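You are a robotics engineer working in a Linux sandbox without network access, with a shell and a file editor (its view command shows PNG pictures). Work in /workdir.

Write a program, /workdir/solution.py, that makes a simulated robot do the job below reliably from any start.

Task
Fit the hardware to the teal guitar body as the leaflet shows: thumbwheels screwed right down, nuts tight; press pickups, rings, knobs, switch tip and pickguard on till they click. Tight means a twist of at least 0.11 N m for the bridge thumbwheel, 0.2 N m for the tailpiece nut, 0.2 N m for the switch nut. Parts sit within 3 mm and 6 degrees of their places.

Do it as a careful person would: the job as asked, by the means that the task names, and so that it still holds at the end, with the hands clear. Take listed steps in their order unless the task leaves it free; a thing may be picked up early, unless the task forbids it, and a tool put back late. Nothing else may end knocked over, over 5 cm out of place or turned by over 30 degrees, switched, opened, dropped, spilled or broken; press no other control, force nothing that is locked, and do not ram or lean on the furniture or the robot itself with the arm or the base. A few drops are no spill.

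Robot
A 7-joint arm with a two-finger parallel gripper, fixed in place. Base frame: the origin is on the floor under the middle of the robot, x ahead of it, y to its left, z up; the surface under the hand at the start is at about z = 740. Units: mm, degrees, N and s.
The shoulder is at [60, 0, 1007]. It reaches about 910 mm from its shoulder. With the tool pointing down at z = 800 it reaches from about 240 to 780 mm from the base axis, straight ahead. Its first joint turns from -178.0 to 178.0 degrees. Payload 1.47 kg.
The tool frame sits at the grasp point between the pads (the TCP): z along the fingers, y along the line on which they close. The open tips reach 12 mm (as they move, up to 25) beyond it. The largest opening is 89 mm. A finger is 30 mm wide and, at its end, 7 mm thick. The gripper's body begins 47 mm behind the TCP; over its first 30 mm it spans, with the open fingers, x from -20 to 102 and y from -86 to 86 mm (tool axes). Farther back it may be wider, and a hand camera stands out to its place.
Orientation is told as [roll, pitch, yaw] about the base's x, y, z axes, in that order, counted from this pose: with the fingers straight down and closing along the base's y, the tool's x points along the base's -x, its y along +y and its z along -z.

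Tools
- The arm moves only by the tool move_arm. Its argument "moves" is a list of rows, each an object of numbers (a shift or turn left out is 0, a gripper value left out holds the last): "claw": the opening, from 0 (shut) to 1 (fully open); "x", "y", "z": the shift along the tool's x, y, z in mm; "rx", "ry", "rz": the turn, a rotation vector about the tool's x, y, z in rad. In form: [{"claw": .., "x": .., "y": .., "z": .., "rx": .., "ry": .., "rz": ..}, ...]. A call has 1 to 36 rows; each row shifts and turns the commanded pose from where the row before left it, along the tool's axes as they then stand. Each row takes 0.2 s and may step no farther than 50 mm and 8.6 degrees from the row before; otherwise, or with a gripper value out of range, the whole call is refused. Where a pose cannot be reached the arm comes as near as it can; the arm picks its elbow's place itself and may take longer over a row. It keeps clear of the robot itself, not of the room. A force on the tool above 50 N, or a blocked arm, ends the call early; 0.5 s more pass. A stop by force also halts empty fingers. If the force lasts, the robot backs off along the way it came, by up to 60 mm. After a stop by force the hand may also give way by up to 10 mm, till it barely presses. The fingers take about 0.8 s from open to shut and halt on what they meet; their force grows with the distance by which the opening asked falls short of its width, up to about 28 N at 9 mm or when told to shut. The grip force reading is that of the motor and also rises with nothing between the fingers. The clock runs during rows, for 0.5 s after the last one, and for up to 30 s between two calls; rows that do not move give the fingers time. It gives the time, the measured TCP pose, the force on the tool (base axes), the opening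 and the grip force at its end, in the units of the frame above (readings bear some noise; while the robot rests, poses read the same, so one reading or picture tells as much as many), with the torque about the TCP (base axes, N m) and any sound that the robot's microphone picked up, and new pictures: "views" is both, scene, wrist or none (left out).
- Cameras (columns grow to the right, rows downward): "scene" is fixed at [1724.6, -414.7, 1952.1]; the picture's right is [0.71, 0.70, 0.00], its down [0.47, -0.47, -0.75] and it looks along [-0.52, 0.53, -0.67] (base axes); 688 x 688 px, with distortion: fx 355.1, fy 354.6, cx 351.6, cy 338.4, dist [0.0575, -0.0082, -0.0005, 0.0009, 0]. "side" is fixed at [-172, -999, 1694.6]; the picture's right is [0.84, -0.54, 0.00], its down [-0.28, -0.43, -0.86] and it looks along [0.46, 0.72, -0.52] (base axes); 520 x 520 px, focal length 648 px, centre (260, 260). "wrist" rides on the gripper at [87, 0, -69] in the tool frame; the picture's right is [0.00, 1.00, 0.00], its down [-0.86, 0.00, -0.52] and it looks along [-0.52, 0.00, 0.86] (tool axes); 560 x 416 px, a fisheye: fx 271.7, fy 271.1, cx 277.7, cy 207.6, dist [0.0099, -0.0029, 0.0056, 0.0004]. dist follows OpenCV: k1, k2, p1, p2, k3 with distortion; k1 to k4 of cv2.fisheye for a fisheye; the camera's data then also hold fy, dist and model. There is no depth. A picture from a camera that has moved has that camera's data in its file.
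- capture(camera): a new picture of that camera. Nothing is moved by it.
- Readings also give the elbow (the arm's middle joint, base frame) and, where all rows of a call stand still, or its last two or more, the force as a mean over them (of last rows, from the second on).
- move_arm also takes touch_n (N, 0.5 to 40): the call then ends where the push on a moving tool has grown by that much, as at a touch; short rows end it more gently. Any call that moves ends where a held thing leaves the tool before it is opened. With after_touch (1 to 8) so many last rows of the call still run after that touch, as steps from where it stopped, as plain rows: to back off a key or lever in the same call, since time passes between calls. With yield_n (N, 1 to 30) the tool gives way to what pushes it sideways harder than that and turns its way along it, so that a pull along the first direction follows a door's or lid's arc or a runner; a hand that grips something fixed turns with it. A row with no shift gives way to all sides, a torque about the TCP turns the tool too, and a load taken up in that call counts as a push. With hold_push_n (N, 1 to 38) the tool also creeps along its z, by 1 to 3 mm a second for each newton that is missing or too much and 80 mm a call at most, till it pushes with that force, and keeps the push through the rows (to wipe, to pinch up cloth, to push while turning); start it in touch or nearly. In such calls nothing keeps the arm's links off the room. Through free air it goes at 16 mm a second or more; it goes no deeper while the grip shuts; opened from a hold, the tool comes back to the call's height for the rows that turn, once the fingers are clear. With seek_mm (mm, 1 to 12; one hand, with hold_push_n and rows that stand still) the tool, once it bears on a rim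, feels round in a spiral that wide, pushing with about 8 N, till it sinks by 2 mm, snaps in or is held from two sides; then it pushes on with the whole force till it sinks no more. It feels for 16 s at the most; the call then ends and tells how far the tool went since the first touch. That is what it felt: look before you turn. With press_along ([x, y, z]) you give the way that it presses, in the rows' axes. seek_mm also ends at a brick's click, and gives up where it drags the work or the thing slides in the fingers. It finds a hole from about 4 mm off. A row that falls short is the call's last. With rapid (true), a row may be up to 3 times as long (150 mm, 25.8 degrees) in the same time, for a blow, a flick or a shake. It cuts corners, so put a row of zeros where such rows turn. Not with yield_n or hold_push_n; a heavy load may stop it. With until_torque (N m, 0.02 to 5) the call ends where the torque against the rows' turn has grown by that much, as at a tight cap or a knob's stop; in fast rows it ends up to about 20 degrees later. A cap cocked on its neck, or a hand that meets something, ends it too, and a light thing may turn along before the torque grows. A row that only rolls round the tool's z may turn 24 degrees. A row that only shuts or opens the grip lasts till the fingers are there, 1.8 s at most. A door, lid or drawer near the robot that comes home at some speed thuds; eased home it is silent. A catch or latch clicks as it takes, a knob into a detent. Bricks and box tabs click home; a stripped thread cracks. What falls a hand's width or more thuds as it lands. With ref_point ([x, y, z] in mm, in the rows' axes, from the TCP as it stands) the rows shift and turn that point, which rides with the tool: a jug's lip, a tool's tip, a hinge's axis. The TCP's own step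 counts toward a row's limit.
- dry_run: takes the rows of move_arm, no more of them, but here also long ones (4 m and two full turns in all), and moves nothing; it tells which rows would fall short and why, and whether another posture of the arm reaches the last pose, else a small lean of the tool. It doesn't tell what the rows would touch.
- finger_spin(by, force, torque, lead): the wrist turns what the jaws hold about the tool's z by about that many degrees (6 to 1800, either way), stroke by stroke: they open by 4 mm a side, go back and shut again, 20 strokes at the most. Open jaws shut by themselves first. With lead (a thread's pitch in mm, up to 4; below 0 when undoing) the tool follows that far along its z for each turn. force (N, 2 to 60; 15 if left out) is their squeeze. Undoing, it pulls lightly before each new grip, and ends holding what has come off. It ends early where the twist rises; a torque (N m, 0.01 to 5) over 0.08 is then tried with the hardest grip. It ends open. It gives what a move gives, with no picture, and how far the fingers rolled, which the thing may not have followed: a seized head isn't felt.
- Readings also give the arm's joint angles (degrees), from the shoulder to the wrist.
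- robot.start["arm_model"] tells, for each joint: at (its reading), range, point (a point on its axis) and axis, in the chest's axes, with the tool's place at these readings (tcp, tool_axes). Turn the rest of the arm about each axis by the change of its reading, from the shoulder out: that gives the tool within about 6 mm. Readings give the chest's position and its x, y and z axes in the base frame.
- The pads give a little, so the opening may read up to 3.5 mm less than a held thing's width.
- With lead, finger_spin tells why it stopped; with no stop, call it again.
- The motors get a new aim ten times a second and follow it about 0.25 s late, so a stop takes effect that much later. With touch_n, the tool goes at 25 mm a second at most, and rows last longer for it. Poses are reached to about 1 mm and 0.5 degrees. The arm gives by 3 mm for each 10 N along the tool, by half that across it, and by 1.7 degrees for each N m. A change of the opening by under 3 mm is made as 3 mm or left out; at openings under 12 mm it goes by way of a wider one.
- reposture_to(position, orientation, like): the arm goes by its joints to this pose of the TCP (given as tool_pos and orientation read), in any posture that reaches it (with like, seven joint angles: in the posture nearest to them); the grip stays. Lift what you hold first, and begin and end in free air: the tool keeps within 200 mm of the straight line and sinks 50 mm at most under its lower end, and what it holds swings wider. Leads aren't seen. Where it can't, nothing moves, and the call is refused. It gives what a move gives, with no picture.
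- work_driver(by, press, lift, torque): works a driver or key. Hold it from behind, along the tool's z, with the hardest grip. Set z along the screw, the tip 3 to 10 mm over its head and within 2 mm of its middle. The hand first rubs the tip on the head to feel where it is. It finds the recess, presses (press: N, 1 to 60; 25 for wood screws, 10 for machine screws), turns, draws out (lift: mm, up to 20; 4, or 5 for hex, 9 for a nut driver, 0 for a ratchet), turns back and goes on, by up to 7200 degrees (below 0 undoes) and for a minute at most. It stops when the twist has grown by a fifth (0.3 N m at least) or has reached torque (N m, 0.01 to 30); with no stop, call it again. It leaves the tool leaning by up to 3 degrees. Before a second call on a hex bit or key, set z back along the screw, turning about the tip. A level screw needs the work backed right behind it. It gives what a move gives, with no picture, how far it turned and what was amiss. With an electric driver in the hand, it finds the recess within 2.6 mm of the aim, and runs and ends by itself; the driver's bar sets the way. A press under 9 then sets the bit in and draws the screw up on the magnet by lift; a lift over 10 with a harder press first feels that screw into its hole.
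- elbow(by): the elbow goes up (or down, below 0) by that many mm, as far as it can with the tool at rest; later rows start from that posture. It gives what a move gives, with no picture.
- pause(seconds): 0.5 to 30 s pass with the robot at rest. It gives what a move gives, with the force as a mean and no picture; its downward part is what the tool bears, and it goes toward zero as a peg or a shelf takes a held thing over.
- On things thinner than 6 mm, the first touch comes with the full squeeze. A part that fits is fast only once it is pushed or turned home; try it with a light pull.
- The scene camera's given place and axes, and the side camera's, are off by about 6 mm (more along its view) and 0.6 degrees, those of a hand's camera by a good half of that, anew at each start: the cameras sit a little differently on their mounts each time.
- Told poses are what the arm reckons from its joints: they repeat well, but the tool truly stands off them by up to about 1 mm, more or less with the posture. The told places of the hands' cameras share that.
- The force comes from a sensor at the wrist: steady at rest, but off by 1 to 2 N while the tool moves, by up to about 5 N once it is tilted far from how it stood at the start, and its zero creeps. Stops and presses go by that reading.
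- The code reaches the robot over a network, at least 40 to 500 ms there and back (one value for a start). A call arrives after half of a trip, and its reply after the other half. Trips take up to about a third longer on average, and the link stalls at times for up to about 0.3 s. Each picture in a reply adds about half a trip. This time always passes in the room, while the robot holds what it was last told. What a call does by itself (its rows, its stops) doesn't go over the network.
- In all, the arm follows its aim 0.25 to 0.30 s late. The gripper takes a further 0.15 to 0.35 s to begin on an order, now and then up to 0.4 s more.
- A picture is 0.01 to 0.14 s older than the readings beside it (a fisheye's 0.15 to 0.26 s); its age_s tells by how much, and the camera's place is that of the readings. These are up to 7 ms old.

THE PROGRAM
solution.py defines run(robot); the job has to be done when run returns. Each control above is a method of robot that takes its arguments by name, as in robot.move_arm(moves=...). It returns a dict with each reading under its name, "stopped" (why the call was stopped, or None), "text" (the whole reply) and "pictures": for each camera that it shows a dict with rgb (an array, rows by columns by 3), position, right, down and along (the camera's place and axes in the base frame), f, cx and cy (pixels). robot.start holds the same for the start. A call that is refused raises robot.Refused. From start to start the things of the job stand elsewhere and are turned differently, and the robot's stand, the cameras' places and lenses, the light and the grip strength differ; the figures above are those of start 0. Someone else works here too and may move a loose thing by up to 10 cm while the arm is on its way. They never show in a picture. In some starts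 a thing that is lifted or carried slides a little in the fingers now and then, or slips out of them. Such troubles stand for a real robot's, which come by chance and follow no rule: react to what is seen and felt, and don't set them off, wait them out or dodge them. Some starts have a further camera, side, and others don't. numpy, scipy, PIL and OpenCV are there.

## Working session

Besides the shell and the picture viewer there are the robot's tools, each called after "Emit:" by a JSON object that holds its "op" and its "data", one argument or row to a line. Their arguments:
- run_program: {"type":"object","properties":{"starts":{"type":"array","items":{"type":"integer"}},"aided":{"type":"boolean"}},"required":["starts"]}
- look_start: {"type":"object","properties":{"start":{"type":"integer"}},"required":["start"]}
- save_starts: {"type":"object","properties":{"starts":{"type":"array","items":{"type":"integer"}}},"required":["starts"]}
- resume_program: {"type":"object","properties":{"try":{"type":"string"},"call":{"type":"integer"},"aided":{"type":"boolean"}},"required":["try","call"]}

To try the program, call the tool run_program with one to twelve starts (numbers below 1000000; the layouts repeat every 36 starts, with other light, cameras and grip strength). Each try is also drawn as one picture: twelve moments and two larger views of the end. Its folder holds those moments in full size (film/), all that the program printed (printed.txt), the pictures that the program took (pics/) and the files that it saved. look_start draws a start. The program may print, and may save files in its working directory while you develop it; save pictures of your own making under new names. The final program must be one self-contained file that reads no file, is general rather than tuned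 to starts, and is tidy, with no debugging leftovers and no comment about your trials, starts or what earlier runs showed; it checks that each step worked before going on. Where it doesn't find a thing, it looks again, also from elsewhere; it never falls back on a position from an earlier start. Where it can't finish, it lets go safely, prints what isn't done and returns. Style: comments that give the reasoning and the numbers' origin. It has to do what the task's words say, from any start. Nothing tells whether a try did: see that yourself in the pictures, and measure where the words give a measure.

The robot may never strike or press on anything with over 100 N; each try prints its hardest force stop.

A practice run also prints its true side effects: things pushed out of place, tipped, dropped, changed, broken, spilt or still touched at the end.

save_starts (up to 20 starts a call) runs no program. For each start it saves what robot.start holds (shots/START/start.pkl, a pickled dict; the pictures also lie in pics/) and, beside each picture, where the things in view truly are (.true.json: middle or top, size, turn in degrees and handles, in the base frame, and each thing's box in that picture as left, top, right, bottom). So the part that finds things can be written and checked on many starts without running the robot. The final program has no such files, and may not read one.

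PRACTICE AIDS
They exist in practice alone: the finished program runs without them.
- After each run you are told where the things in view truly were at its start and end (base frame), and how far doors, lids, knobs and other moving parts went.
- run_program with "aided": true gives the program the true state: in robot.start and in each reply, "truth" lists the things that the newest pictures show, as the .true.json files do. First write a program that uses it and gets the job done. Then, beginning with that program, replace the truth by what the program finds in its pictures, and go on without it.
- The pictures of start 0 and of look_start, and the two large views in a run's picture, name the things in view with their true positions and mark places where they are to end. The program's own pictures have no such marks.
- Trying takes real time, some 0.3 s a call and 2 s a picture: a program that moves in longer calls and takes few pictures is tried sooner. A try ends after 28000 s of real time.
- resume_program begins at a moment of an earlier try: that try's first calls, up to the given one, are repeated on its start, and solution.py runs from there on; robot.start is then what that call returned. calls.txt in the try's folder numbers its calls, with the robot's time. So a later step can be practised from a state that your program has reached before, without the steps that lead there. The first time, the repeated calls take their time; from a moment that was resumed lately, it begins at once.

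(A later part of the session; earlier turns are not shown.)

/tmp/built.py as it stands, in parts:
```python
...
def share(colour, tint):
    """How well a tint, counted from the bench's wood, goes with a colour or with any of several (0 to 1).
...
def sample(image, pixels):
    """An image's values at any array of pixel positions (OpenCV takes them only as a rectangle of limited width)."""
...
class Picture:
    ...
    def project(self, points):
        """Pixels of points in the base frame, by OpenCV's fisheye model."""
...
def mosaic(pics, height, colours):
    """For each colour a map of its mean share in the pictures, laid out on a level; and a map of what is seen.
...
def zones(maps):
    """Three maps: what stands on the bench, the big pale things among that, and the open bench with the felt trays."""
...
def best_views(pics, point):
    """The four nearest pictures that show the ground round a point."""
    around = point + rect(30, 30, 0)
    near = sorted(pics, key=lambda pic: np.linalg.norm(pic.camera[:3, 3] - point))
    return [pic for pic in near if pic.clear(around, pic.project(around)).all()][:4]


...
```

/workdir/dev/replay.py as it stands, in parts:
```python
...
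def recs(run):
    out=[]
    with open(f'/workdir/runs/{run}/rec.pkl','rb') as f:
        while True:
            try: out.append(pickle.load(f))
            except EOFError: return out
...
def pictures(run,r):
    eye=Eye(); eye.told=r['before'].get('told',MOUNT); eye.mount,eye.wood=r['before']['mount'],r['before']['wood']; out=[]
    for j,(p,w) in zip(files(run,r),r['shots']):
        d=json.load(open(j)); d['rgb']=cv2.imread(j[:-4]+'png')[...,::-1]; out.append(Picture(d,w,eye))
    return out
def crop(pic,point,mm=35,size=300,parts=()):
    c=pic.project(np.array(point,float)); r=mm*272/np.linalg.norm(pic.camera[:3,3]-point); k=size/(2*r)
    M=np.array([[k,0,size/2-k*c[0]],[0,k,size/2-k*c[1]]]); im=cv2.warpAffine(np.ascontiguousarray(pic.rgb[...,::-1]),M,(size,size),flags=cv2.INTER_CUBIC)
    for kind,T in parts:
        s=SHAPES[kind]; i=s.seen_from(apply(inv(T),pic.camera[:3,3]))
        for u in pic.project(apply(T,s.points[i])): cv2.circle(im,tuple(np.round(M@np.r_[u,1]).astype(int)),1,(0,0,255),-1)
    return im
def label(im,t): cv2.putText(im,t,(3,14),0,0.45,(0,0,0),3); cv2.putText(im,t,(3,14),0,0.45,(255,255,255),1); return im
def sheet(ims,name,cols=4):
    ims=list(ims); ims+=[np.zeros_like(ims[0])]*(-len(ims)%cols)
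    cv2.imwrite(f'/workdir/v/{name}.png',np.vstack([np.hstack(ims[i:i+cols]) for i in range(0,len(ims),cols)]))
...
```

```bash
cd /workdir; cat dev/p7_find.py dev/p8_scene.py
```

```text
from p6_grasp import *

# ---------------------------------------------------------------- Finding parts

# Heights of the bench, the body's cork mat, the trays' felt, the body's top, and the rim of the box beside the trays.
BENCH, MAT, TRAY, TOP, BOX = 740.0, 744.0, 748.0, 784.0, 822.0
SLOPES = (-27, -18, -9, 0, 9, 18, 27, 90)   # of a long part that has one end on something, or stands on end
# Maps of the bench cover all that the arm can reach of it.
CELL = 2.0
GRID = np.stack(np.meshgrid(np.arange(250, 900, CELL), np.arange(-640, 640, CELL), indexing="ij"), -1)


def judge(pics, kind, found, floors=None):
    """A fit as a Part: its edges must show, its inside must have the part's colour, and it must rest on a floor."""
    core, hues, darkest = apply(found.T, SHAPES[kind].core), [], 1.0
    for pic in pics:
        pixels = pic.project(core)
        tint = sample(pic.tint, pixels)[pic.clear(core, pixels)]
        if len(tint):
            hues += list(share(COLOURS[kind], tint))
            darkest = min(darkest, np.percentile(tint[:, 2], 25))
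    hue = float(np.mean(hues)) if hues else 0.0
    if COLOURS[kind] == "plain":
        # Black parts mirror the lamp and may look grey, but not from all sides.
        hue *= 0.6 + 0.4 * ramp(darkest, -0.6, -1.3)
    merit = found.evidence * hue ** 2
    if floors is not None:
        foot = apply(found.T, SHAPES[kind].points)[:, 2].min()
        merit *= 0.2 + 0.8 * ramp(max(min(floors) - foot, foot - max(floors)), 5, 2)
    return Part(kind, found.T, found.quality, hue, merit)


def refit(pics, kind, T, floors=None):
    """The part, fitted from a pose that is right to some 4 mm and 10 degrees."""
    return judge(pics, kind, fit(pics, SHAPES[kind], T, (4, 3, 2, 2), (4, 4, 4, 10, 10, 10)), floors)


@functools.lru_cache(None)
def lies(kind):
    """Orientations to try, so close together that no corner moves by over 4.5 mm between two."""
    radius = np.linalg.norm(SHAPES[kind].points[:, :2], axis=1).max()
    found = []
    for tilt in RESTS[kind]:
        count = 20 * np.sin(np.radians(tilt)) + 1 if kind in ROUND else 2 * np.pi * radius / 4.5
        half = kind not in ROUND and kind not in STILTS and tilt % 180 == 0   # both ends are alike
        yaws = np.linspace(0, 180 if half else 360, int(count / (1 + half)), endpoint=False)
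        found += [turn(Z, yaw) @ turn(X, tilt) for yaw in yaws]
    return found


def rough_poses(pics, kind, spot, floors, radius, slopes):
    """For each way to lie, the pose near a spot whose edges and colour best match the pictures; the best first.

    Over so short a way a shift of the part only shifts its picture, so each orientation is projected but once.
    """
    def flat_index(pixels):
        return (np.round(pixels) @ (1, COLUMNS)).astype(int)

    shape, steps = SHAPES[kind], np.arange(-radius, radius + 0.1, 2.0 if radius < 12 else 3.0)
    shifts = np.stack(np.meshgrid(steps, steps, np.subtract(floors, floors[0])), -1).reshape(-1, 3)
    centre, views, scored = np.r_[spot[:2], floors[0] + 8], [], []
    for pic in pics:
        hue = share(COLOURS[kind], pic.tint)
        edges = pic.directions * (0.3 + 0.7 * cv2.dilate(hue, np.ones((5, 5))))
        views.append((pic, hue.ravel(), edges.ravel(), flat_index(pic.project(centre + shifts) - pic.project(centre))[:, None]))
    for level, slope in itertools.product(lies(kind), slopes):
        R = turn(np.cross(Z, level[:, 0]), slope) @ level
        T = pose(np.r_[spot[:2], floors[0] - ((shape.points - shape.middle) @ level[2]).min()] - R @ shape.middle, R)
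        by_edges = by_hue = 0
        for pic, hue, edges, moved in views:
            shown = shape.facing(apply(inv(T), pic.camera[:3, 3]))
            few = shown[::len(shown) // 70 + 1]
            points = np.r_[shape.points[few], shape.points[few] + 0.1 * shape.spans[few], shape.core[:30]]
            pixels, ahead, core = np.split(pic.project(apply(T, points)), [len(few), 2 * len(few)])
            along = np.conj((unit(ahead - pixels) @ (1, 1j)) ** 2).astype(np.complex64)
            weight = np.linalg.norm(shape.spans[shown], axis=1).sum() ** 0.5 / len(few)
            by_edges -= (edges.take(flat_index(pixels) + moved, mode="clip") @ along).real * weight
            by_hue += hue.take(flat_index(core) + moved, mode="clip").mean(1)
        score = by_edges * by_hue ** 2
        scored.append((score.max(), shifted(T, shifts[score.argmax()])))
    return [T for _, T in sorted(scored, key=lambda pair: -pair[0])]


def search(pics, kind, spot, floors, radius, keep=6, slopes=(0,)):
    """Fits of a part that lies near a spot on one of the floors, the best first."""
    # The best rough poses are fitted, and the best of each other tilt as well.
    seeds = rough_poses(pics, kind, spot, floors, radius, slopes)
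    tilts = [round(T[2, 2], 1 if any(slopes) else 2) for T in seeds]
    floors = (BENCH, max(floors)) if any(slopes) else floors
    parts = [refit(pics, kind, T, floors) for k, T in enumerate(seeds) if k < keep or tilts[:k].count(tilts[k]) < keep // 3]
    # A fit can lock on to a neighbouring edge, so the best one is shaken and fitted again unless it is hopeless.
    if max(part.quality * part.hue for part in parts) >= 0.25:
        for step in np.random.default_rng(0).normal(size=(2 * keep, 6)) * (2, 2, 3, 0.1, 0.1, 0.05):
            parts.append(refit(pics, kind, nudged(max(parts, key=lambda part: part.merit).T, step), floors))
    return sorted(parts, key=lambda part: -part.merit)


def poles(pics, kind, T):
    """How strongly a pickup's row of poles, 10 mm apart, shows on the face that is its top at T; in each picture of it."""
    for pic, y, z in itertools.product(pics, (0,) if kind == "middle pickup" else (-9, 9), (26.6, 27.1, 27.6, 28.1, 28.6)):
        line = apply(T, [(x, y, z) for x in range(-30, 31, 5)])
        if unit(pic.camera[:3, 3] - line[6]) @ T[:3, 2] > 0.15:
            light = sample(pic.tint, pic.project(line))[:, 2]
            yield abs(np.median(light[1::2] - (light[:-1:2] + light[2::2]) / 2))


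def screw_heads(pics, T):
    """How much darker than the frame a ring's corners are on the face that is its top at T; in each picture of it."""
    for pic, corner in itertools.product(pics, rect(76.7, 44.8, 8.5)):
        points = apply(T, np.r_[corner + rect(1.4, 1.4, 0), [corner, corner * (0.83, 1, 1), corner * (1, 0.71, 1)]])
        pixels = pic.project(points)
        if unit(pic.camera[:3, 3] - points[0]) @ T[:3, 2] > 0.3 and pic.clear(points, pixels).all():
            light = sample(pic.tint, pixels)[:, 2]
            yield light[5:].mean() - light[:5].min()


def right_way_up(pics, kind, T):
    """Of the two poses in which a pickup or ring fills the same space, the one whose top bears the marks.

    A face that no picture shows gets a contrast just between that of a bare face and a marked one.
    """
    def marked(U):
        if kind == "ring":
            return np.median(list(screw_heads(pics, U)) or 0.23)
        return max(poles(pics, kind, U), default=0.5 if kind == "bridge pickup" else 0.07)

    note("marks", marked(T), marked(turned_over(kind, T)))
    return max((T, turned_over(kind, T)), key=marked)


def footings(kind, floors):
    """Heights that a part's lowest point may have over these floors."""
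    return np.unique(np.add.outer(floors, (0, STILTS.get(kind, 0))))


def cells(points):
    """Column and row of points in the maps."""
    return np.round((np.asarray(points)[..., 1::-1] - GRID[0, 0, ::-1]) / CELL).astype(np.int32)


def read(chart, point):
    """A map's value at a point."""
    return chart[tuple(np.clip(cells(point)[::-1], 0, np.subtract(chart.shape, 1)))]


def patch(diameter):
    """A round kernel for the maps."""
    size = 2 * round(diameter / CELL / 2) + 1
    return cv2.getStructuringElement(cv2.MORPH_ELLIPSE, (size, size))


def grown(mask, diameter):
    return cv2.dilate(mask.astype(np.uint8), patch(diameter))


def closed(mask, diameter):
    return cv2.morphologyEx(mask.astype(np.uint8), cv2.MORPH_CLOSE, patch(diameter))


def opened(mask, kernel):
    """What is left of a mask, with its specks filled, where the kernel fits in."""
    return cv2.morphologyEx(closed(mask, 4), cv2.MORPH_OPEN, kernel)


def regions(mask):
    labels, count = ndimage.label(mask)
    return [labels == k + 1 for k in range(count)]


def paint(chart, shape, T, value=None):
    """Raises a map, under each piece of a shape, to the value (or else to the piece's top)."""
    for solid in shape.solids:
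        corners = apply(T, solid.corners)
        mask = cv2.fillConvexPoly(np.zeros(chart.shape, np.uint8), cv2.convexHull(cells(corners)), 1)
        np.maximum(chart, corners[:, 2].max() if value is None else value, out=chart, where=mask > 0)
    return chart


def without(area, parts):
    """An area's map less the ground that the parts cover."""
    covered = np.zeros(area.shape)
    for part in parts:
        paint(covered, SHAPES[part.kind], part.T, 1)
    return area * (1 - grown(covered, 4))


def mosaic(pics, height, colours):
    """For each colour a map of its mean share in the pictures, laid out on a level; and a map of what is seen.

    Near, steep views count most, since they shift things that are off that level the least.
    """
    points = np.dstack([GRID, np.broadcast_to(height, GRID.shape[:2])])
    maps, count = {c: np.zeros(GRID.shape[:2], np.float32) for c in colours}, np.zeros(GRID.shape[:2], np.float32)
    for pic in pics:
        rays = pic.camera[:3, 3] - points
        seen = np.hypot(rays[..., 0], rays[..., 1]) < 1.3 * rays[..., 2]
        pixels = pic.project(points[seen])
        clear = pic.clear(points[seen], pixels)
        seen[seen] = clear
        tint, weight = sample(pic.tint, pixels[clear]), (300 / np.linalg.norm(rays[seen], axis=1)) ** 3
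        count[seen] += weight
        for colour in colours:
            maps[colour][seen] += weight * share(colour, tint)
    return {c: m / np.maximum(count, 1e-3) for c, m in maps.items()}, count > 0


def zones(maps):
    """Three maps: what stands on the bench, the big pale things among that, and the open bench with the felt trays."""
    # No part fills a square of 98 mm, or covers 7500 square mm; trays, mat, box and leaflet do.
    raised = opened((maps["wood"] < 0.5) | (maps["felt"] > 0.2) | (maps["cream"] > 0.6), np.ones((49, 49), np.uint8))
    felt = opened(maps["felt"] > 0.5, patch(20))
    taken, bulky = closed(maps["teal"] > 0.5, 70), np.zeros_like(raised)
    for region in regions(raised):
        if felt[region].mean() < 0.4:
            taken |= grown(region, 4) & (1 - grown(felt, 80))
    for region in regions(opened(maps["plain"] > 0.5, patch(12))):
        if region.sum() * CELL ** 2 > 7500:
            bulky |= opened(ndimage.binary_fill_holes(region), patch(36))
    in_reach = (GRID[..., 0] < 820) & (np.linalg.norm(GRID, axis=2) < 910)
    return raised, bulky, (1 - (taken | grown(bulky, 20))) * in_reach


def likely_spots(maps, area, kind, count):
    """Where the maps show a patch of the part's colour and about its outline, with other colours round it."""
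    best, charts = np.full(area.shape, -1.0), [maps[COLOURS[kind]] * area]
    if COLOURS[kind] == "plain":
        charts.append(maps["dark"] * area)   # a black part may lie on a pale one
    for chart, yaw in itertools.product(charts, (0,) if kind in ROUND else range(0, 180, 10)):
        mask = paint(np.zeros((101, 101)), SHAPES[kind], pose(np.r_[GRID[50, 50], 0], turn(Z, yaw)), 1)
        rim = grown(mask, 14) - grown(mask, 4)
        best = np.maximum(best, cv2.filter2D(chart, -1, mask / mask.sum() - 0.8 * rim / rim.sum()))
    spots = []
    while len(spots) < count and best.max() > 0.18:
        spots.append(GRID[np.unravel_index(best.argmax(), best.shape)])
        best[np.linalg.norm(GRID - spots[-1], axis=2) < (16 if kind in ROUND else 25)] = 0
    return spots


def best_views(pics, point):
    """The four nearest pictures that show the ground round a point."""
    around = point + rect(30, 30, 0)
    near = sorted(pics, key=lambda pic: np.linalg.norm(pic.camera[:3, 3] - point))
    return [pic for pic in near if pic.clear(around, pic.project(around)).all()][:4]


def identify(pics, maps, area, wanted, floors, known, slopes):
    """Finds up to wanted[kind] parts in an area, other than the known ones.

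    Large parts are told first and wiped from the area; parts that look alike compete in one round.
    """
    parts = []
    for kinds in (("control plate", "pickguard", "neck pickup", "ring"),
                  ("tailpiece", "bridge pickup", "middle pickup", "bridge"), ROUND):
        rivals = []
        for kind in (k for k in kinds if wanted[k]):
            # Shadows easily mimic a small part; when little else is wanted there is time for more spots.
            spare = 4 if kind not in ROUND else 7 if len(wanted) > 2 else 22
            radius, tilts = (18, slopes) if any(slopes) and kind not in ROUND else (8, (0,))
            for spot in likely_spots(maps, area, kind, wanted[kind] + spare):
                views = best_views(pics, np.r_[spot, floors[-1]])
                if len(views) > 1:
                    rivals.append(search(views, kind, spot, footings(kind, floors), radius, 3, tilts)[0])
        for part in sorted(rivals, key=lambda part: -part.merit * part.quality ** 2):
            if (part.quality > LIKELY and part.hue > 0.4 and sum(p.kind == part.kind for p in parts) < wanted[part.kind]
                    and not clashes(part, parts + known)):
                parts.append(part)
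                area = without(area, [part])
    return parts
from p7_find import *


# ---------------------------------------------------------------- The bench

def draw_body(chart, B, top, cavity):
    """Draws the body at the pose B into a map, with one value for its top and one for its cavities."""
    outline = [cells(apply(B, np.c_[OUTLINE, np.zeros(len(OUTLINE))]))]
    cv2.fillPoly(chart, outline, top)
    cv2.polylines(chart, outline, True, top, 2)   # a margin for the outline's error
    for y, width in CAVITIES:
        cv2.fillConvexPoly(chart, cells(apply(B, rect(67, width - 4, 0, (0, y)))), cavity)
    return chart


def match_body(pics):
    """A rough pose of the body, or None: its outline, less the bare wood of the cavities, laid over the teal."""
    maps, seen = mosaic(pics, TOP, ["teal"])
    chart, best, most = (maps["teal"] - 0.4) * seen, None, 2500   # about what a fifth of the top scores
    for yaw in range(-180, 180, 3):
        mask = draw_body(np.zeros((231, 231), np.float32), pose(np.r_[GRID[115, 115], TOP], turn(Z, yaw)), 1, -1)
        score = cv2.filter2D(chart.astype(np.float32), -1, mask, borderType=cv2.BORDER_CONSTANT)
        if score.max() > most:
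            best, most = pose(np.r_[GRID[np.unravel_index(score.argmax(), score.shape)], TOP], turn(Z, yaw)), score.max()
    return best


def still_there(pics, part):
    found = refit(best_views(pics, middle(part)), part.kind, part.T)
    return found.quality > 0.45 and gap(found.T, part.T)[0] < 3


def census(parts):
    return collections.Counter(part.kind for part in parts)


class Scene:
    """What is known of the bench: the body, the parts on it, the loose parts and the lie of the land."""

    def __init__(self, arm):
        self.arm = arm
        self.B = None       # the body's pose
        self.fitted = []    # (kind, pose on the body) of the parts that are home
        self.loose = []     # the other parts, with the one that is being worked on first
        self.duds = []      # matches that can't be taken again and again, and so may be mere look-alikes
        self.stale = True   # whether things may lie where they haven't been seen
        self.surveys = 0
        self.land = np.full(GRID.shape[:2], BENCH)

    def placed(self):
        return [Part(kind, self.B @ D) for kind, D in self.fitted]

    def assembly(self):
        return [(SHAPES[kind], self.B @ D) for kind, D in self.fitted]

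    def whole(self):
        """The body with all that is fitted to it, as one shape."""
        return joined([(BODY, np.eye(4))] + [(SHAPES[kind], D) for kind, D in self.fitted])

    def wanted(self):
        return census(STEPS) - census(self.placed())

    def drop(self, part):
        self.loose = [p for p in self.loose if p is not part]

    def find_body(self):
        """Finds the body by its colour, then by its posts and cavities; the first time, these also place the camera."""
        arm, first = self.arm, self.B is None
        pics = [arm.look()] if first else []
        if first:
            # The bench between the robot and the work is bare: its wood is the reference for all colours.
            bare = np.dstack([GRID[10:85:3, 195:445:3], np.full((25, 84), BENCH)])
            arm.eye.wood = np.median(log_colour(sample(pics[0].rgb, pics[0].project(bare))), (0, 1))
        for y in (0, 0, 200, -200):
            pics = pics or arm.orbit(np.array((520, y, BENCH)), 260)
            rough = match_body(pics)
            if rough is not None:
                pics = arm.orbit(apply(rough, (-35, 30, 0)), 125, (-135, -45, 45, 135))   # amid the posts and pots
                if self.fit_body(pics, [rough, match_body(pics)], first):
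                    return
            pics = []
        raise Trouble("the body isn't found")

    def fit_body(self, pics, guesses, calibrate):
        """Fits the body from round each guess, since a post may be taken for its shadow; returns whether one fit holds."""
        eye, shape, tries = self.arm.eye, self.whole(), []
        for B, shift in itertools.product([B for B in guesses if B is not None], [(0, 0, 0), *rect(10, 10, 0)]):
            if calibrate:
                eye.mount = MOUNT
            found = fit(pics, shape, shifted(B, shift), (14, 10, 8, 6, 4, 3, 2, 2), (20, 20, 0.2, 0.3, 0.3, 10),
                        eye=eye if calibrate else None)
            tries.append((found, eye.mount))
        found, eye.mount = max(tries, key=lambda pair: pair[0].quality)
        note("body", found.T, found.quality, eye.mount, eye.told)
        if found.quality > LIKELY:
            self.B = found.T
        return found.quality > LIKELY

    def follow_body(self, pics, others=()):
        """The body lies loose: returns whether it is still there, and takes up small shifts.

        With its parts it matches to 0.5 or better, and to under 0.3 when it has moved. As these have play,
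        the body's own posts and cavities have the last word on its pose.
        """
        sigma = (3, 3, 0.05, 0.05, 0.05, 0.5)
        found = fit(pics, self.whole(), self.B, (6, 4, 3, 2, 2), sigma, others=others)
        note("follow", inv(self.B) @ found.T, found.quality)
        if found.quality > 0.37:
            self.B = fit(pics, BODY, found.T, (3, 2, 2), sigma, others=self.assembly() + list(others)).T
        return found.quality > 0.37

    def survey(self):
        """Looks over the whole bench for the parts that are still wanted; each new look is from elsewhere."""
        pics, (dx, dy) = [], [(0, 0), (40, -50), (-40, 50)][self.surveys % 3]
        self.surveys += 1
        # From 215 mm up a picture spans a tray, and a small part is still some 15 pixels wide.
        for x, y in ((430, -330), (630, -330), (430, 0), (575, 0), (430, 330), (630, 330)):
            pics += self.arm.orbit(np.array((x + dx * (x < 500), self.B[1, 3] + y + dy * np.sign(y), BENCH + 5)), 215)
        if not self.follow_body(pics[6:12]):
            self.find_body()
        raised, bulky, free = zones(mosaic(pics, TRAY + 4, ("wood", "felt", "cream", "teal", "plain"))[0])
        self.chart_land(raised, bulky)
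        # What still lies as it was last seen is kept: a close look has told more of it than these pictures do.
        self.loose, self.duds = ([part for part in parts if still_there(pics, part)] for parts in (self.loose, self.duds))
        self.stale, doubtful = False, list(self.duds)
        for area, floors, slopes in self.places(free):
            missing = self.wanted() - census(self.loose)
            if missing:
                known = self.placed() + self.loose + self.duds
                maps, _ = mosaic(pics, np.median(floors) + 7, {"dark", *(COLOURS[kind] for kind in missing)})
                # On the body, a part may lie on top of one of another kind.
                area = without(area, [part for part in known if part.kind in missing or floors[0] < TRAY])
                for part in identify(pics, maps, area, missing, floors, known, slopes):
                    (self.loose if part.quality > SURE else doubtful).append(part)
        # A doubtful match is worth a close look as long as its kind is wanted.
        missing = self.wanted() - census(self.loose)
        for part in sorted(doubtful, key=lambda part: -part.quality):
            if part.kind in missing and not clashes(part, self.loose):
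                self.loose.append(part)
        self.duds = [part for part in self.duds if not clashes(part, self.loose)]
        note("survey", *[f"\n    {p.kind} {middle(p).round().tolist()} tilt {angle(p.T[:3, 2], Z):.0f} q {p.quality:.2f} {p.hue:.2f}" for p in self.loose], "missing", dict(self.wanted() - census(self.loose)))

    def places(self, free):
        """Where a part may lie, the likeliest first: the area, its floors, and the part's slopes there."""
        # Beyond the trays stand the box and a tray of leads, one of which has a plug just like the switch tip.
        # These are left out, and so is the leaflet with its drawings of the parts.
        x, y = np.moveaxis(GRID - self.B[:2, 3], -1, 0)
        inside = (np.abs(y) < np.where(x < -160, 590, 480)) * (1 - grown(self.land > TRAY, 8))
        body = draw_body(np.zeros(x.shape), self.B, 1, 1)
        free, top, mat = inside * free, inside * grown(body, 24), inside * grown(self.land == MAT, 30) * (1 - body)
        near = np.max([free, top, mat], 0)
        # What has slipped out of the hand may also lie on the mat, on the body or in a cavity, or across posts and
        # fitted parts; a long part may lean on any of these.
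        return ((free, (BENCH, MAT, TRAY), (0,)), (mat, (BENCH, MAT), (0,)),
                (top, np.add(TOP, (-12, 0, 4)), (0,)), (top, np.add(TOP, (10, 16, 22)), (0,)),
                (near, np.add(TOP, (-7, 0, 7, 14)), SLOPES), (near, np.add(TOP, (-35, -28, -21, -14)), SLOPES))

    def chart_land(self, raised, bulky):
        """Maps the heights of all that stands on the bench, but for the body and the parts."""
        x, y = np.moveaxis(GRID - self.B[:2, 3], -1, 0)
        # The mat ends 222 mm from the body's middle, where the trays begin; round their felt runs a 5 mm wooden rim.
        land = np.where(grown(raised, 4) > 0, MAT, BENCH)
        land[grown(raised * (np.abs(y) > 222), 12) > 0] = TRAY
        land[(closed(bulky, 100) > 0) & (np.abs(y) > 330)] = BOX
        leaflet = (bulky > 0) & (x > 140) & (np.abs(y) < 330)
        if leaflet.any():
            # The leaflet stands behind the body and leans back by 1 in 4 from its foot.
            foot = x[leaflet].min() - 4
            sides = y[leaflet & (x < foot + 35)]
            behind = (x > foot) & (y > sides.min() - 6) & (y < sides.max() + 6)
            land[behind] = BENCH + 4 * (x[behind] - foot)
        self.land = land
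        self.arm.tall = np.dstack([GRID, land])[::3, ::3][land[::3, ::3] > CRUISE]

    def heights(self, skip=None):
        """A height map of the bench with all that is on it, except one part."""
        chart = draw_body(self.land.copy(), self.B, TOP, TOP - 12)
        loose = [(SHAPES[p.kind], p.T) for p in self.loose + self.duds if p is not skip]
        for shape, T in [(BODY, self.B), (STRAP_BUTTON, self.B)] + self.assembly() + loose + self.arm.bumps:
            paint(chart, shape, T)
        return chart

    def obstacles(self, point, skip=None):
        """Points of the height map round a place: all within reach of the fingers, fewer out to that of the wrist."""
        points = np.dstack([GRID, self.heights(skip)])
        distance = np.abs(GRID - point[:2]).max(2)
        far = points[::4, ::4][(distance[::4, ::4] > 75) & (distance[::4, ::4] < 280)]
        return np.r_[points[distance <= 75], far]

    def clearing(self):
        """The roomiest place on the bare bench near x = 400, where the hand can lean every way."""
        room = np.minimum(ndimage.distance_transform_edt(self.heights() < BENCH + 1) * CELL, 110)
        score = room - 0.15 * np.linalg.norm((GRID - (400, 0)) * (6, 1), axis=2)
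        return np.r_[GRID[np.unravel_index(score.argmax(), score.shape)], BENCH]

    def close_look(self, part):
        """The part's pose from close by, or None if it isn't there any more."""
        point, kind, shape = middle(part), part.kind, SHAPES[part.kind]
        pics = self.arm.orbit(point)
        # It may have rolled or tipped, so it is searched for afresh; but the pose that is known has its say, too.
        slope = 90 - angle(part.T[:3, 0], Z) if kind not in ROUND else 0
        if 6 < abs(slope) < 45:
            level = align(part.T[:3, 0], part.T[:3, 0] * (1, 1, 0)) @ part.T[:3, :3]
            floors = point[2] + ((shape.points - shape.middle) @ level[2]).min() + np.array((-5, 0, 5))
            found = search(pics, kind, point, floors, 21, slopes=(-slope, 0, slope))
        else:
            foot = apply(part.T, shape.points)[:, 2].min()
            floors = footings(kind, (BENCH, MAT, TRAY)) if foot < TRAY + 4 else np.add(foot, (-4, 0, 4))
            found = search(pics, kind, point, floors, 10)
        known = max((refit(pics, kind, shifted(part.T, by)) for by in (0 * Z, *rect(7, 7, 0))), key=lambda p: p.quality)
        placed = self.placed()
        best = max([p for p in found if not clashes(p, placed)] + [known], key=lambda p: p.merit)
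        note("close", kind, best.T, best.quality, best.hue, "known", known.quality, known.hue)
        # Metal that mirrors the bench or lies in deep shade loses its colour, so clear edges alone bear out a known pose.
        sound = [p for p in (best, known) if p.quality > LIKELY and p.hue > 0.35 or p is known and p.quality > SURE]
        if not sound or clashes(best, placed):
            return None
        best = max(sound, key=lambda p: p.quality) if known.quality > SURE else sound[0]
        if kind.endswith(("pickup", "ring")):
            return best._replace(T=right_way_up(pics, kind, best.T))
        if kind in TWO_FACED:
            return best._replace(T=max((best.T, turned_over(kind, best.T)), key=lambda T: T[:3, 2] @ part.T[:3, 2]))
        return best

    def locate(self, kind):
        """A loose part of this kind, seen from close by. The bench is looked over again when none is where it was."""
        for attempt in range(4):
            if attempt or self.stale:
                self.survey()
            # One that surely lies on the body goes first, since it is in the way there.
            ours = [p for p in self.loose if p.kind == kind]
            for part in sorted(ours, key=lambda p: middle(p)[2] < TOP - 10 or p.quality < SURE):
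                self.drop(part)
                found = self.close_look(part)
                if found:
                    self.loose.insert(0, found)
                    return found
        raise Lost(f"no loose {kind} is found")

    def distrust(self, kind):
        """Has the next look search for a rival to the part of this kind that was last tried."""
        if self.loose and self.loose[0].kind == kind:
            self.duds.append(self.loose.pop(0))
        self.stale = True

    def tick_off(self, seat):
        """Notes a part as fitted, and forgets what was noted on the way there."""
        self.fitted.append((seat.kind, seat_pose(seat, seat.z)))
        wanted, home = self.wanted(), self.placed()[-1:]
        self.loose = [p for p in self.loose if p.kind in wanted and not clashes(p, home)]
        self.duds, self.arm.bumps = [], []
```

```bash
cd /workdir; cat dev/replay.py dev/resurvey.py dev/offline.py; cat dev/p4_parts.py
```

```text
"offline access to recorded surveys and close looks"
from harness import *
import json, glob
@functools.lru_cache(4)
def index(run):
    f=f'/workdir/runs/{run}/index.pkl'
    if os.path.exists(f): return pickle.load(open(f,'rb'))
    ix={}
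    for j in sorted(glob.glob(f'/workdir/runs/{run}/pics/*_wrist.json'),key=lambda s:int(os.path.basename(s).split('_')[0])):
        d=json.load(open(j)); ix.setdefault(tuple(np.round(d['position'],1)),[]).append(j)
    pickle.dump(ix,open(f,'wb')); return ix
@functools.lru_cache(3)
def recs(run):
    out=[]
    with open(f'/workdir/runs/{run}/rec.pkl','rb') as f:
        while True:
            try: out.append(pickle.load(f))
            except EOFError: return out
def num(j): return int(os.path.basename(j).split('_')[0])
def files(run,r):
    ix=index(run); c=[ix[tuple(np.round(p,1))] for p,w in r['shots']]
    sure=[num(x[0]) for x in c if len(x)==1]; ref=np.median(sure) if sure else r['n']
    return [min(x,key=lambda j:abs(num(j)-ref)) for x in c]
def pictures(run,r):
    eye=Eye(); eye.told=r['before'].get('told',MOUNT); eye.mount,eye.wood=r['before']['mount'],r['before']['wood']; out=[]
    for j,(p,w) in zip(files(run,r),r['shots']):
        d=json.load(open(j)); d['rgb']=cv2.imread(j[:-4]+'png')[...,::-1]; out.append(Picture(d,w,eye))
    return out
def crop(pic,point,mm=35,size=300,parts=()):
    c=pic.project(np.array(point,float)); r=mm*272/np.linalg.norm(pic.camera[:3,3]-point); k=size/(2*r)
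    M=np.array([[k,0,size/2-k*c[0]],[0,k,size/2-k*c[1]]]); im=cv2.warpAffine(np.ascontiguousarray(pic.rgb[...,::-1]),M,(size,size),flags=cv2.INTER_CUBIC)
    for kind,T in parts:
        s=SHAPES[kind]; i=s.seen_from(apply(inv(T),pic.camera[:3,3]))
        for u in pic.project(apply(T,s.points[i])): cv2.circle(im,tuple(np.round(M@np.r_[u,1]).astype(int)),1,(0,0,255),-1)
    return im
def label(im,t): cv2.putText(im,t,(3,14),0,0.45,(0,0,0),3); cv2.putText(im,t,(3,14),0,0.45,(255,255,255),1); return im
def sheet(ims,name,cols=4):
    ims=list(ims); ims+=[np.zeros_like(ims[0])]*(-len(ims)%cols)
    cv2.imwrite(f'/workdir/v/{name}.png',np.vstack([np.hstack(ims[i:i+cols]) for i in range(0,len(ims),cols)]))
def nearest(r,kind,point):
    ts=[t for t in r['truth'] if t['name']==NAMES.get(kind,kind)]
    return min(ts,key=lambda t:np.linalg.norm(np.array(t['centre'])-point),default=None)
RUNS=[os.path.basename(d) for d in sorted(glob.glob('/workdir/runs/021_*'))]
"runs the survey again on recorded pictures"
from evs import *
class FakeArm:
    def __init__(s,pics): s.p=list(pics); s.eye=pics[0].eye; s.bumps=[]
    def orbit(s,*a): out,s.p=s.p[:3],s.p[3:]; return out
def scene_of(r,pics):
    sc=Scene(FakeArm(pics)); b=r['before']; sc.B=r.get('after',b)['B']; sc.fitted=list(b['fitted']); sc.loose=[Part(*p) for p in b['loose']]; sc.find_body=lambda:None
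    return sc
def again(run,r,fresh=False):
    sc=scene_of(r,pictures(run,r)); t=time.time()
    if fresh: sc.loose=[]
    else: sc.loose=[p for p in sc.loose if p.kind!=r['kind']]
    wanted=collections.Counter(r['wanted'])
    if not fresh: wanted=collections.Counter(p.kind for p in sc.loose)+collections.Counter({r['kind']:wanted[r['kind']]})
    sc.wanted=lambda:wanted; sc.survey()
    return sc,time.time()-t
if __name__=='__main__':
    for c in sys.argv[1:]:
        k,n=c.split(':'); run=glob.glob('/workdir/runs/02[1-9]_start'+k)[0].split('/')[-1]; r=[r for r in recs(run) if r['what']=='survey' and r['n']==int(n)][0]
        sc,t=again(run,r); kind=r['kind']
        print(c,kind,'%.0fs'%t,'truth',brief([t for t in r['truth'] if t['name']==NAMES.get(kind,kind)]),'||',*[f"{middle(p).round().astype(int).tolist()} t{angle(p.T[:3,2],Z):.0f} q{p.quality:.2f} h{p.hue:.2f};" for p in sc.loose if p.kind==kind],flush=True)
from replay import *
import p6_grasp
class FakeRobot:
    class Refused(Exception): pass
    def __init__(s,n):
        s.start=pickle.load(open(f'/workdir/shots/{n%36}/start.pkl','rb'))
def job_at(run,n):
    st=sorted(glob.glob(f'/workdir/runs/{run}/state*.pkl')); f=[x for x in st if int(x[-8:-4])<=n][-1]
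    job=Job(FakeRobot(int(run.split('start')[1]))); restore(job,f); return job
from p3_pic import *

# ---------------------------------------------------------------- The kit
# All sizes are measured on the kit itself, in close pictures and between the fingers.

POSTS = [(-37, 73), (37, 73)]                   # for the thumbwheels and the bridge
STUDS = [(-41, 123), (41, 123)]                 # for the tailpiece and its nuts
POTS = [(-94, 117), (-94, 77), (-94, 37)]       # for the knobs
SWITCH = (-94, -15)
SOCKETS = [(-79, -69), (-79, -117)]             # for the pickguard's pegs
CAVITIES = [(25, 39), (-32, 19), (-89, 39)]     # y and width of each, from the bridge to the neck; 71 long, 12 deep
OUTLINE = np.array([                            # of the body's top, to about 2 mm
    (-104, 167), (-128, 140), (-140, 90), (-133, 31), (-117, -28), (-113, -80), (-115, -124), (-107, -150),
    (-98, -160), (-68, -148), (-46, -153), (-30, -193), (-27, -194), (-25, -134), (27, -134), (28, -194),
    (47, -164), (68, -166), (88, -190), (106, -183), (117, -137), (102, -46), (102, -23), (123, 49), (130, 87),
    (128, 116), (116, 147), (92, 170), (60, 182), (6, 189), (-52, 185), (-81, 178)], float)
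GUARD = [(-44.5, 16), (-29, 22.5), (35, 18.5), (41, 10), (41, -16.5), (36, -21), (-35.5, -20.5), (-44, 9)]

# What stands on the body or is cut into it; the last marks are the screw holes in the neck pocket.
BODY = Shape(
    [rod(d, 0, h, at) for at in POSTS for d, h in ((5, 22), (10.5, 3))]
    + [rod(d, 0, h, at) for at in STUDS for d, h in ((6, 22), (14, 2.5))]
    + [rod(d, 0, h, at) for at in POTS for d, h in ((5.7, 17.5), (8.4, 5))]
    + [rod(d, 0, h, SWITCH) for d, h in ((9, 11), (6.5, 15), (4, 26))]
    + [rod(12.7, 0, 8.3, at) for at in SOCKETS],
    [(rect(71, w, 0, (0, y)), Z) for y, w in CAVITIES] + [disc(8.5, 8.3, at) for at in SOCKETS]
    + [disc(4, -11.5, (x, y)) for x in (-16, 16) for y in (-146, -181)])
STRAP_BUTTON = Shape([block(14, 18, -30, -12, (0, 196))])


def pickup(width, bevel, rows, pole):
    cover = np.r_[rect(64, width - 6, 0), block(70, width, 3, 24, cut=3),
                  rect(70 - 2 * bevel, width - 2 * bevel, 27.2, cut=3 - bevel)]
    return Shape([cover], [disc(pole, 27.6, (x, y)) for x in range(-25, 26, 10) for y in rows])


SHAPES = {
    "thumbwheel": Shape([rod(22, 0, 8)], bores(4.7, 8)),
    "tailpiece nut": Shape([rod(14, 0, 4.5), rod(25, 4.5, 13.1)], bores(5.8, 13.1)),
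    "switch nut": Shape([rod(25.9, 0, 8.8)], bores(10.5, 8.8)),
    "knob": Shape([np.r_[rod(21.9, 0, 15.2), circle(7.3, 18.6)]], [disc(7, 0, facing=-1)]),
    "switch tip": Shape([np.r_[rod(12, 0, 16), circle(3.5, 20)]], [disc(6, 0, facing=-1)]),
    "tailpiece": Shape([block(104, 20, 0, 7), np.r_[block(52, 20, 7, 13), rect(45.3, 13.2, 16.3)]],
                       bores(8, 7, [(-41, 0), (41, 0)])),
    "bridge": Shape([block(88, 14.1, 0, 11)] + [block(7.8, 5.9, 11, 13, (x, 0)) for x in range(-25, 26, 10)],
                    bores(6, 11, [(-37, 0), (37, 0)])),
    "bridge pickup": pickup(38, 1.4, (-9, 9), 4.9),
    "middle pickup": pickup(18.2, 3, (0,), 4.4),
    "neck pickup": pickup(38, 3, (-9, 9), 5.5),
    "ring": Shape([block(82.3, 5.6, 1, 8.5, (0, y)) for y in (-22.4, 22.4)]
                  + [block(5.6, 50.4, 1, 8.5, (x, 0)) for x in (-38.35, 38.35)]),
    "control plate": Shape([block(172, 32, 0, 3)], bores(10.4, 3, [(x, 0) for x in (68, 28, -12, -64)])),
    "pickguard": Shape([[(x, y, z) for x, y in GUARD for z in (0, 3)]] + [rod(4.5, -7.7, 0, (x, 0)) for x in (-24, 24)],
                       [disc(4.5, 3, (x, 0)) for x in (-24, 24)]),
}
COLOURS = {"thumbwheel": "pale", "tailpiece nut": "gold", "switch nut": "plain", "knob": "plain",
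           "switch tip": "orange", "tailpiece": "gold", "bridge": "pale gold", "bridge pickup": "plain",
           "middle pickup": "pale", "neck pickup": "gold", "ring": "cream", "control plate": "pale", "pickguard": "pale"}
ROUND = ("thumbwheel", "switch nut", "tailpiece nut", "knob", "switch tip")
TWO_FACED = ("thumbwheel", "switch nut")   # these look alike from above and below, but go on one way up only
# The two 3 mm plates wait on stilts in their trays, with their lowest points this far above the felt.
STILTS = {"control plate": 8, "pickguard": 4.5}
# How a part may lie: turns from upright about its own x (its length, or a diameter), also when it leans on something.
RESTS = collections.defaultdict(lambda: (0, 15, 90, 180), {
    "thumbwheel": (0, 20, 40, 65, 90), "switch nut": (0, 20, 40, 65, 90),
    "tailpiece nut": (0, 20, 40, 65, 90, 115, 155, 180), "knob": (0, 20, 40, 70, 90, 110, 155, 180),
    "switch tip": (0, 70, 90, 110, 180), "middle pickup": (0, 20, 70, 90, 110, 180),
    "ring": (0, 12), "control plate": (0, -18, 18, -35, 35), "pickguard": (0, -20, 20, 180)})
# Where the pads may bear: the closing axis (None: any diameter), the width, and two corners of the middle plane.
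# The holds along z serve only to move a part that lies on its side.
HOLDS = {
    "thumbwheel": [(None, 22, (0, 0, 0), (0, 0, 8)), (Z, 8, (-7, -7, 4), (7, 7, 4))],
    "tailpiece nut": [(None, 25, (0, 0, 4.5), (0, 0, 13)), (Z, 13, (-5, -5, 6.5), (5, 5, 6.5))],
    "switch nut": [(None, 26, (0, 0, 0), (0, 0, 8.8)), (Z, 8.8, (-9, -9, 4.4), (9, 9, 4.4))],
    "knob": [(None, 22, (0, 0, 0), (0, 0, 15)), (Z, 18.6, (-5, -5, 9.3), (5, 5, 9.3))],
    "switch tip": [(None, 12, (0, 0, 0), (0, 0, 16)), (Z, 20, (-2, -2, 10), (2, 2, 10))],
    "tailpiece": [(Y, 20, (-26, 0, 0), (26, 0, 13)), (Y, 20, (-52, 0, 0), (52, 0, 7)),
                  (Z, 16.3, (-22, -6, 8.1), (22, 6, 8.1))],
    "bridge": [(Y, 14, (-44, 0, 0), (44, 0, 11)), (Z, 12.5, (-44, -7, 6.2), (44, 7, 6.2))],
    "bridge pickup": [(Y, 38, (-32, 0, 3), (32, 0, 24)), (X, 70, (0, -16, 3), (0, 16, 24))],
    "middle pickup": [(Y, 18, (-32, 0, 3), (32, 0, 24)), (X, 70, (0, -6, 3), (0, 6, 24))],
    "neck pickup": [(Y, 38, (-32, 0, 3), (32, 0, 24)), (X, 70, (0, -16, 3), (0, 16, 24))],
    "ring": [(Y, 50.3, (-41, 0, 1), (41, 0, 8.5)), (X, 82.3, (0, -25, 1), (0, 25, 8.5))],
    "control plate": [(Y, 32, (-86, 0, 0), (86, 0, 3))],
    "pickguard": [(Y, 41.5, (-29, 0, 0), (35, 0, 3))],
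}

# A part's place on the body, and the turns that it may have there. Heights are those of its underside over the
# body's top. z: at home; on: on its post or in its cavity, before any screwing or pressing; entry: the highest
# at which it can catch on the way down.
Seat = collections.namedtuple("Seat", "kind at yaws z on entry how")
ANY, BOTH = range(0, 360, 30), (0, 180)
STEPS = (   # in the leaflet's order
    [Seat("thumbwheel", at, ANY, 3, 6.3, 22, "screw") for at in POSTS]
    + [Seat("tailpiece", (0, 123), BOTH, 2.5, 2.5, 22, "lay"), Seat("bridge", (0, 73), BOTH, 11, 11, 22, "lay")]
    + [Seat("tailpiece nut", at, ANY, 9.5, 17, 22, "screw") for at in STUDS]
    + [Seat(name + " pickup", (0, y), BOTH, -11.7, -10.3, 0, "press")
       for name, (y, _) in zip(("bridge", "middle", "neck"), CAVITIES)]
    + [Seat("ring", (0, y), BOTH, 0.5, 2, 15.3, "press") for y, _ in CAVITIES[::2]]
    + [Seat("control plate", (-94, 49), (90,), 0, 0, 26, "lay"), Seat("switch nut", SWITCH, ANY, 3, 9, 26, "screw")]
    + [Seat("knob", at, ANY, 5.7, 8, 17.5, "press") for at in POTS]
    + [Seat("switch tip", SWITCH, ANY, 17.5, 23, 26, "press"), Seat("pickguard", (-79, -93), (90,), 8.8, 10, 21, "press")])
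# The twist that the task asks for (N m), and the height that the fingertips go down to for turning. At a tailpiece nut
# they are meant to stop short of it, on the hump that they have to sweep over: the nut ends only 3.8 mm above that.
SCREWS = {"thumbwheel": (0.11, 3.0), "tailpiece nut": (0.2, 17.0), "switch nut": (0.2, 4.8)}

# A part as it is seen: quality is that of its fit, hue the share of it that has its colour, merit ranks rival poses.
Part = collections.namedtuple("Part", "kind T quality hue merit", defaults=(1, 1, 1))


def middle(part):
    return apply(part.T, SHAPES[part.kind].middle)


def seat_pose(seat, z, yaw=None):
    """A part's pose on the body, at a height over its seat."""
    return pose((*seat.at, z), turn(Z, seat.yaws[0] if yaw is None else yaw))


def turned_over(kind, T):
    """The pose in which a part fills the same space, upside down."""
    return T @ pose(2 * SHAPES[kind].middle * (0, 1, 1), turn(X, 180))


def stood_up(T, pivot):
    """The pose, turned upright about a point of its own."""
    R = align(T[:3, 2], Z) @ T[:3, :3]
    return pose(apply(T, pivot) - R @ pivot, R)


def clashes(part, others):
    """Whether a fifth of the part lies in or right at one of the others, or the other way round."""
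    def within(a, b):
        core = apply(inv(b.T) @ a.T, SHAPES[a.kind].core)
        return np.mean(np.max([s.depth(core) for s in SHAPES[b.kind].solids], 0) > -1) > 0.2

    return any(within(part, other) or within(other, part) for other in others)
```

View /workdir/runs/030_start1007/film.png

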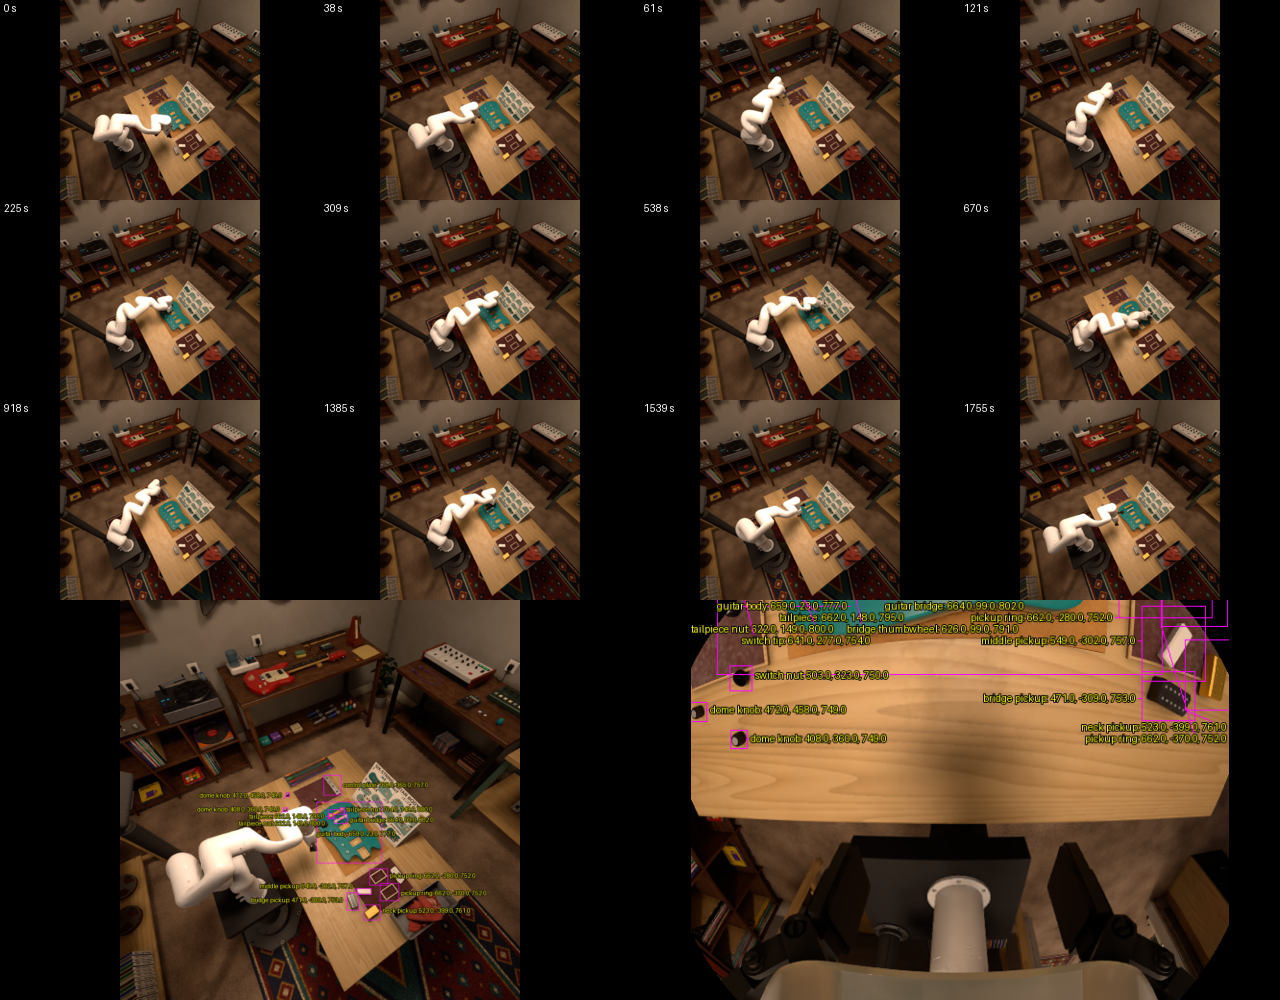

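```bash
cd /workdir/dev; cat > /tmp/a.py <<'E'
from replay import *
run='030_start1007'
rs=[r for r in recs(run) if r['what']=='survey']
print([r['n'] for r in rs])
r=rs[0]; pics=pictures(run,r)
p=np.array([471,-309,753.])
vs=best_views(pics,p)
maps,_=mosaic(pics,TRAY+4,("wood","felt","cream","teal","plain","dark"))
raised,bulky,free=zones(maps)
ims=[crop(v,p,70) for v in vs]
def m(a): 
    a=np.asarray(a,float)[30:180,90:240]; return cv2.cvtColor(cv2.resize((a*255).astype('uint8'),(300,300),interpolation=0),8)
ims+=[label(m(maps[k]),k) for k in ('plain','dark','felt','wood')]+[label(m(x),n) for x,n in ((raised,'raised'),(bulky,'bulky'),(free,'free'),((r['after']['B'] is not None)*free,'f'))]
sheet(ims,'a')
print(r['before']['wood'])
for v in vs:
    core=p+np.array([(x,y,13) for x in (-20,0,20) for y in (-5,5)])
    t=sample(v.tint,v.project(core)); print(t.mean(0),share('plain',t).mean())
E
python - < /tmp/a.py; head -30 ../runs/030_start1007/log.txt | cut -c1-200
```

```text
[52, 265, 348, 618, 671, 713]
[ 0.13 -0.45  5.42]
[ 0.11  0.12 -0.56] 0.25588518
[ 0.17  0.04 -1.04] 0.31555286
[ 0.19  0.04 -1.19] 0.29617652
[ 0.19  0.02 -1.29] 0.33333334
#10 t13 body (664.0 26.3 784.0 0.1 0.1 0.0) 0.80 (86.0 -0.1 -70.2 -31.2 -0.1 90.1) (86.8 0.0 -69.3 -31.1 -0.0 90.0)
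#10 t13 ===== thumbwheel real 35 cpu 8 MB 156
#52 t71 follow (-0.2 -0.0 -0.0 -0.0 -0.0 0.0) 0.81
#52 t71 survey 
    neck pickup [523.0, -400.0, 762.0] tilt 1 q 0.73 0.86 
    ring [662.0, -280.0, 753.0] tilt 0 q 0.74 0.73 
    pickguard [751.0, -328.0, 758.0] tilt 1 q 0.82 0.99 
    control plate [767.0, 365.0, 757.0] tilt 1 q 0.77 0.65 
    tailpiece [700.0, 293.0, 756.0] tilt 1 q 0.76 0.72 
    middle pickup [549.0, -302.0, 757.0] tilt 89 q 0.62 0.96 
    tailpiece nut [629.0, 362.0, 754.0] tilt 1 q 0.80 0.86 
    thumbwheel [535.0, 365.0, 752.0] tilt 2 q 0.85 0.81 
    tailpiece nut [635.0, 479.0, 746.0] tilt 10 q 0.74 0.79 
    knob [610.0, 318.0, 758.0] tilt 0 q 0.69 0.71 
    thumbwheel [533.0, 449.0, 752.0] tilt 2 q 0.80 0.61 
    knob [485.0, -287.0, 762.0] tilt 106 q 0.54 0.87 
    switch tip [641.0, 277.0, 755.0] tilt 115 q 0.61 0.80 
    bridge pickup [821.0, -30.0, 788.0] tilt 14 q 0.53 0.62 
    knob [835.0, 98.0, 795.0] tilt 105 q 0.50 0.56 
    bridge [773.0, -329.0, 755.0] tilt 59 q 0.49 0.92 
    bridge [798.0, 113.0, 788.0] tilt 111 q 0.49 0.59 
    switch nut [809.0, 125.0, 818.0] tilt 66 q 0.49 0.46 
    bridge [833.0, 55.0, 791.0] tilt 29 q 0.45 0.98 
    ring [814.0, 73.0, 773.0] tilt 32 q 0.45 0.47 
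    bridge [785.0, 94.0, 804.0] tilt 167 q 0.45 0.66 
    switch nut [479.0, -311.0, 756.0] tilt 56 q 0.44 0.84 missing {}
#52 t71 truth thumbwheel [533, 449, 752] tilt 0; [535, 365, 752] tilt 0
#59 t109 close thumbwheel (534.5 365.0 747.7 2.0 -1.1 -153.3) 0.72 0.71 known 0.71 0.69
#59 t109 plan thumbwheel 0.92 6.72 8 (534.5 365.2 774.1 180.0 0.0 -63.2) (626.8 99.2 816.8 -179.9 -0.1 90.1)
#65 t120 still (-0.1 -0.5 0.2 -0.5 -1.0 0.0) 0.80
```

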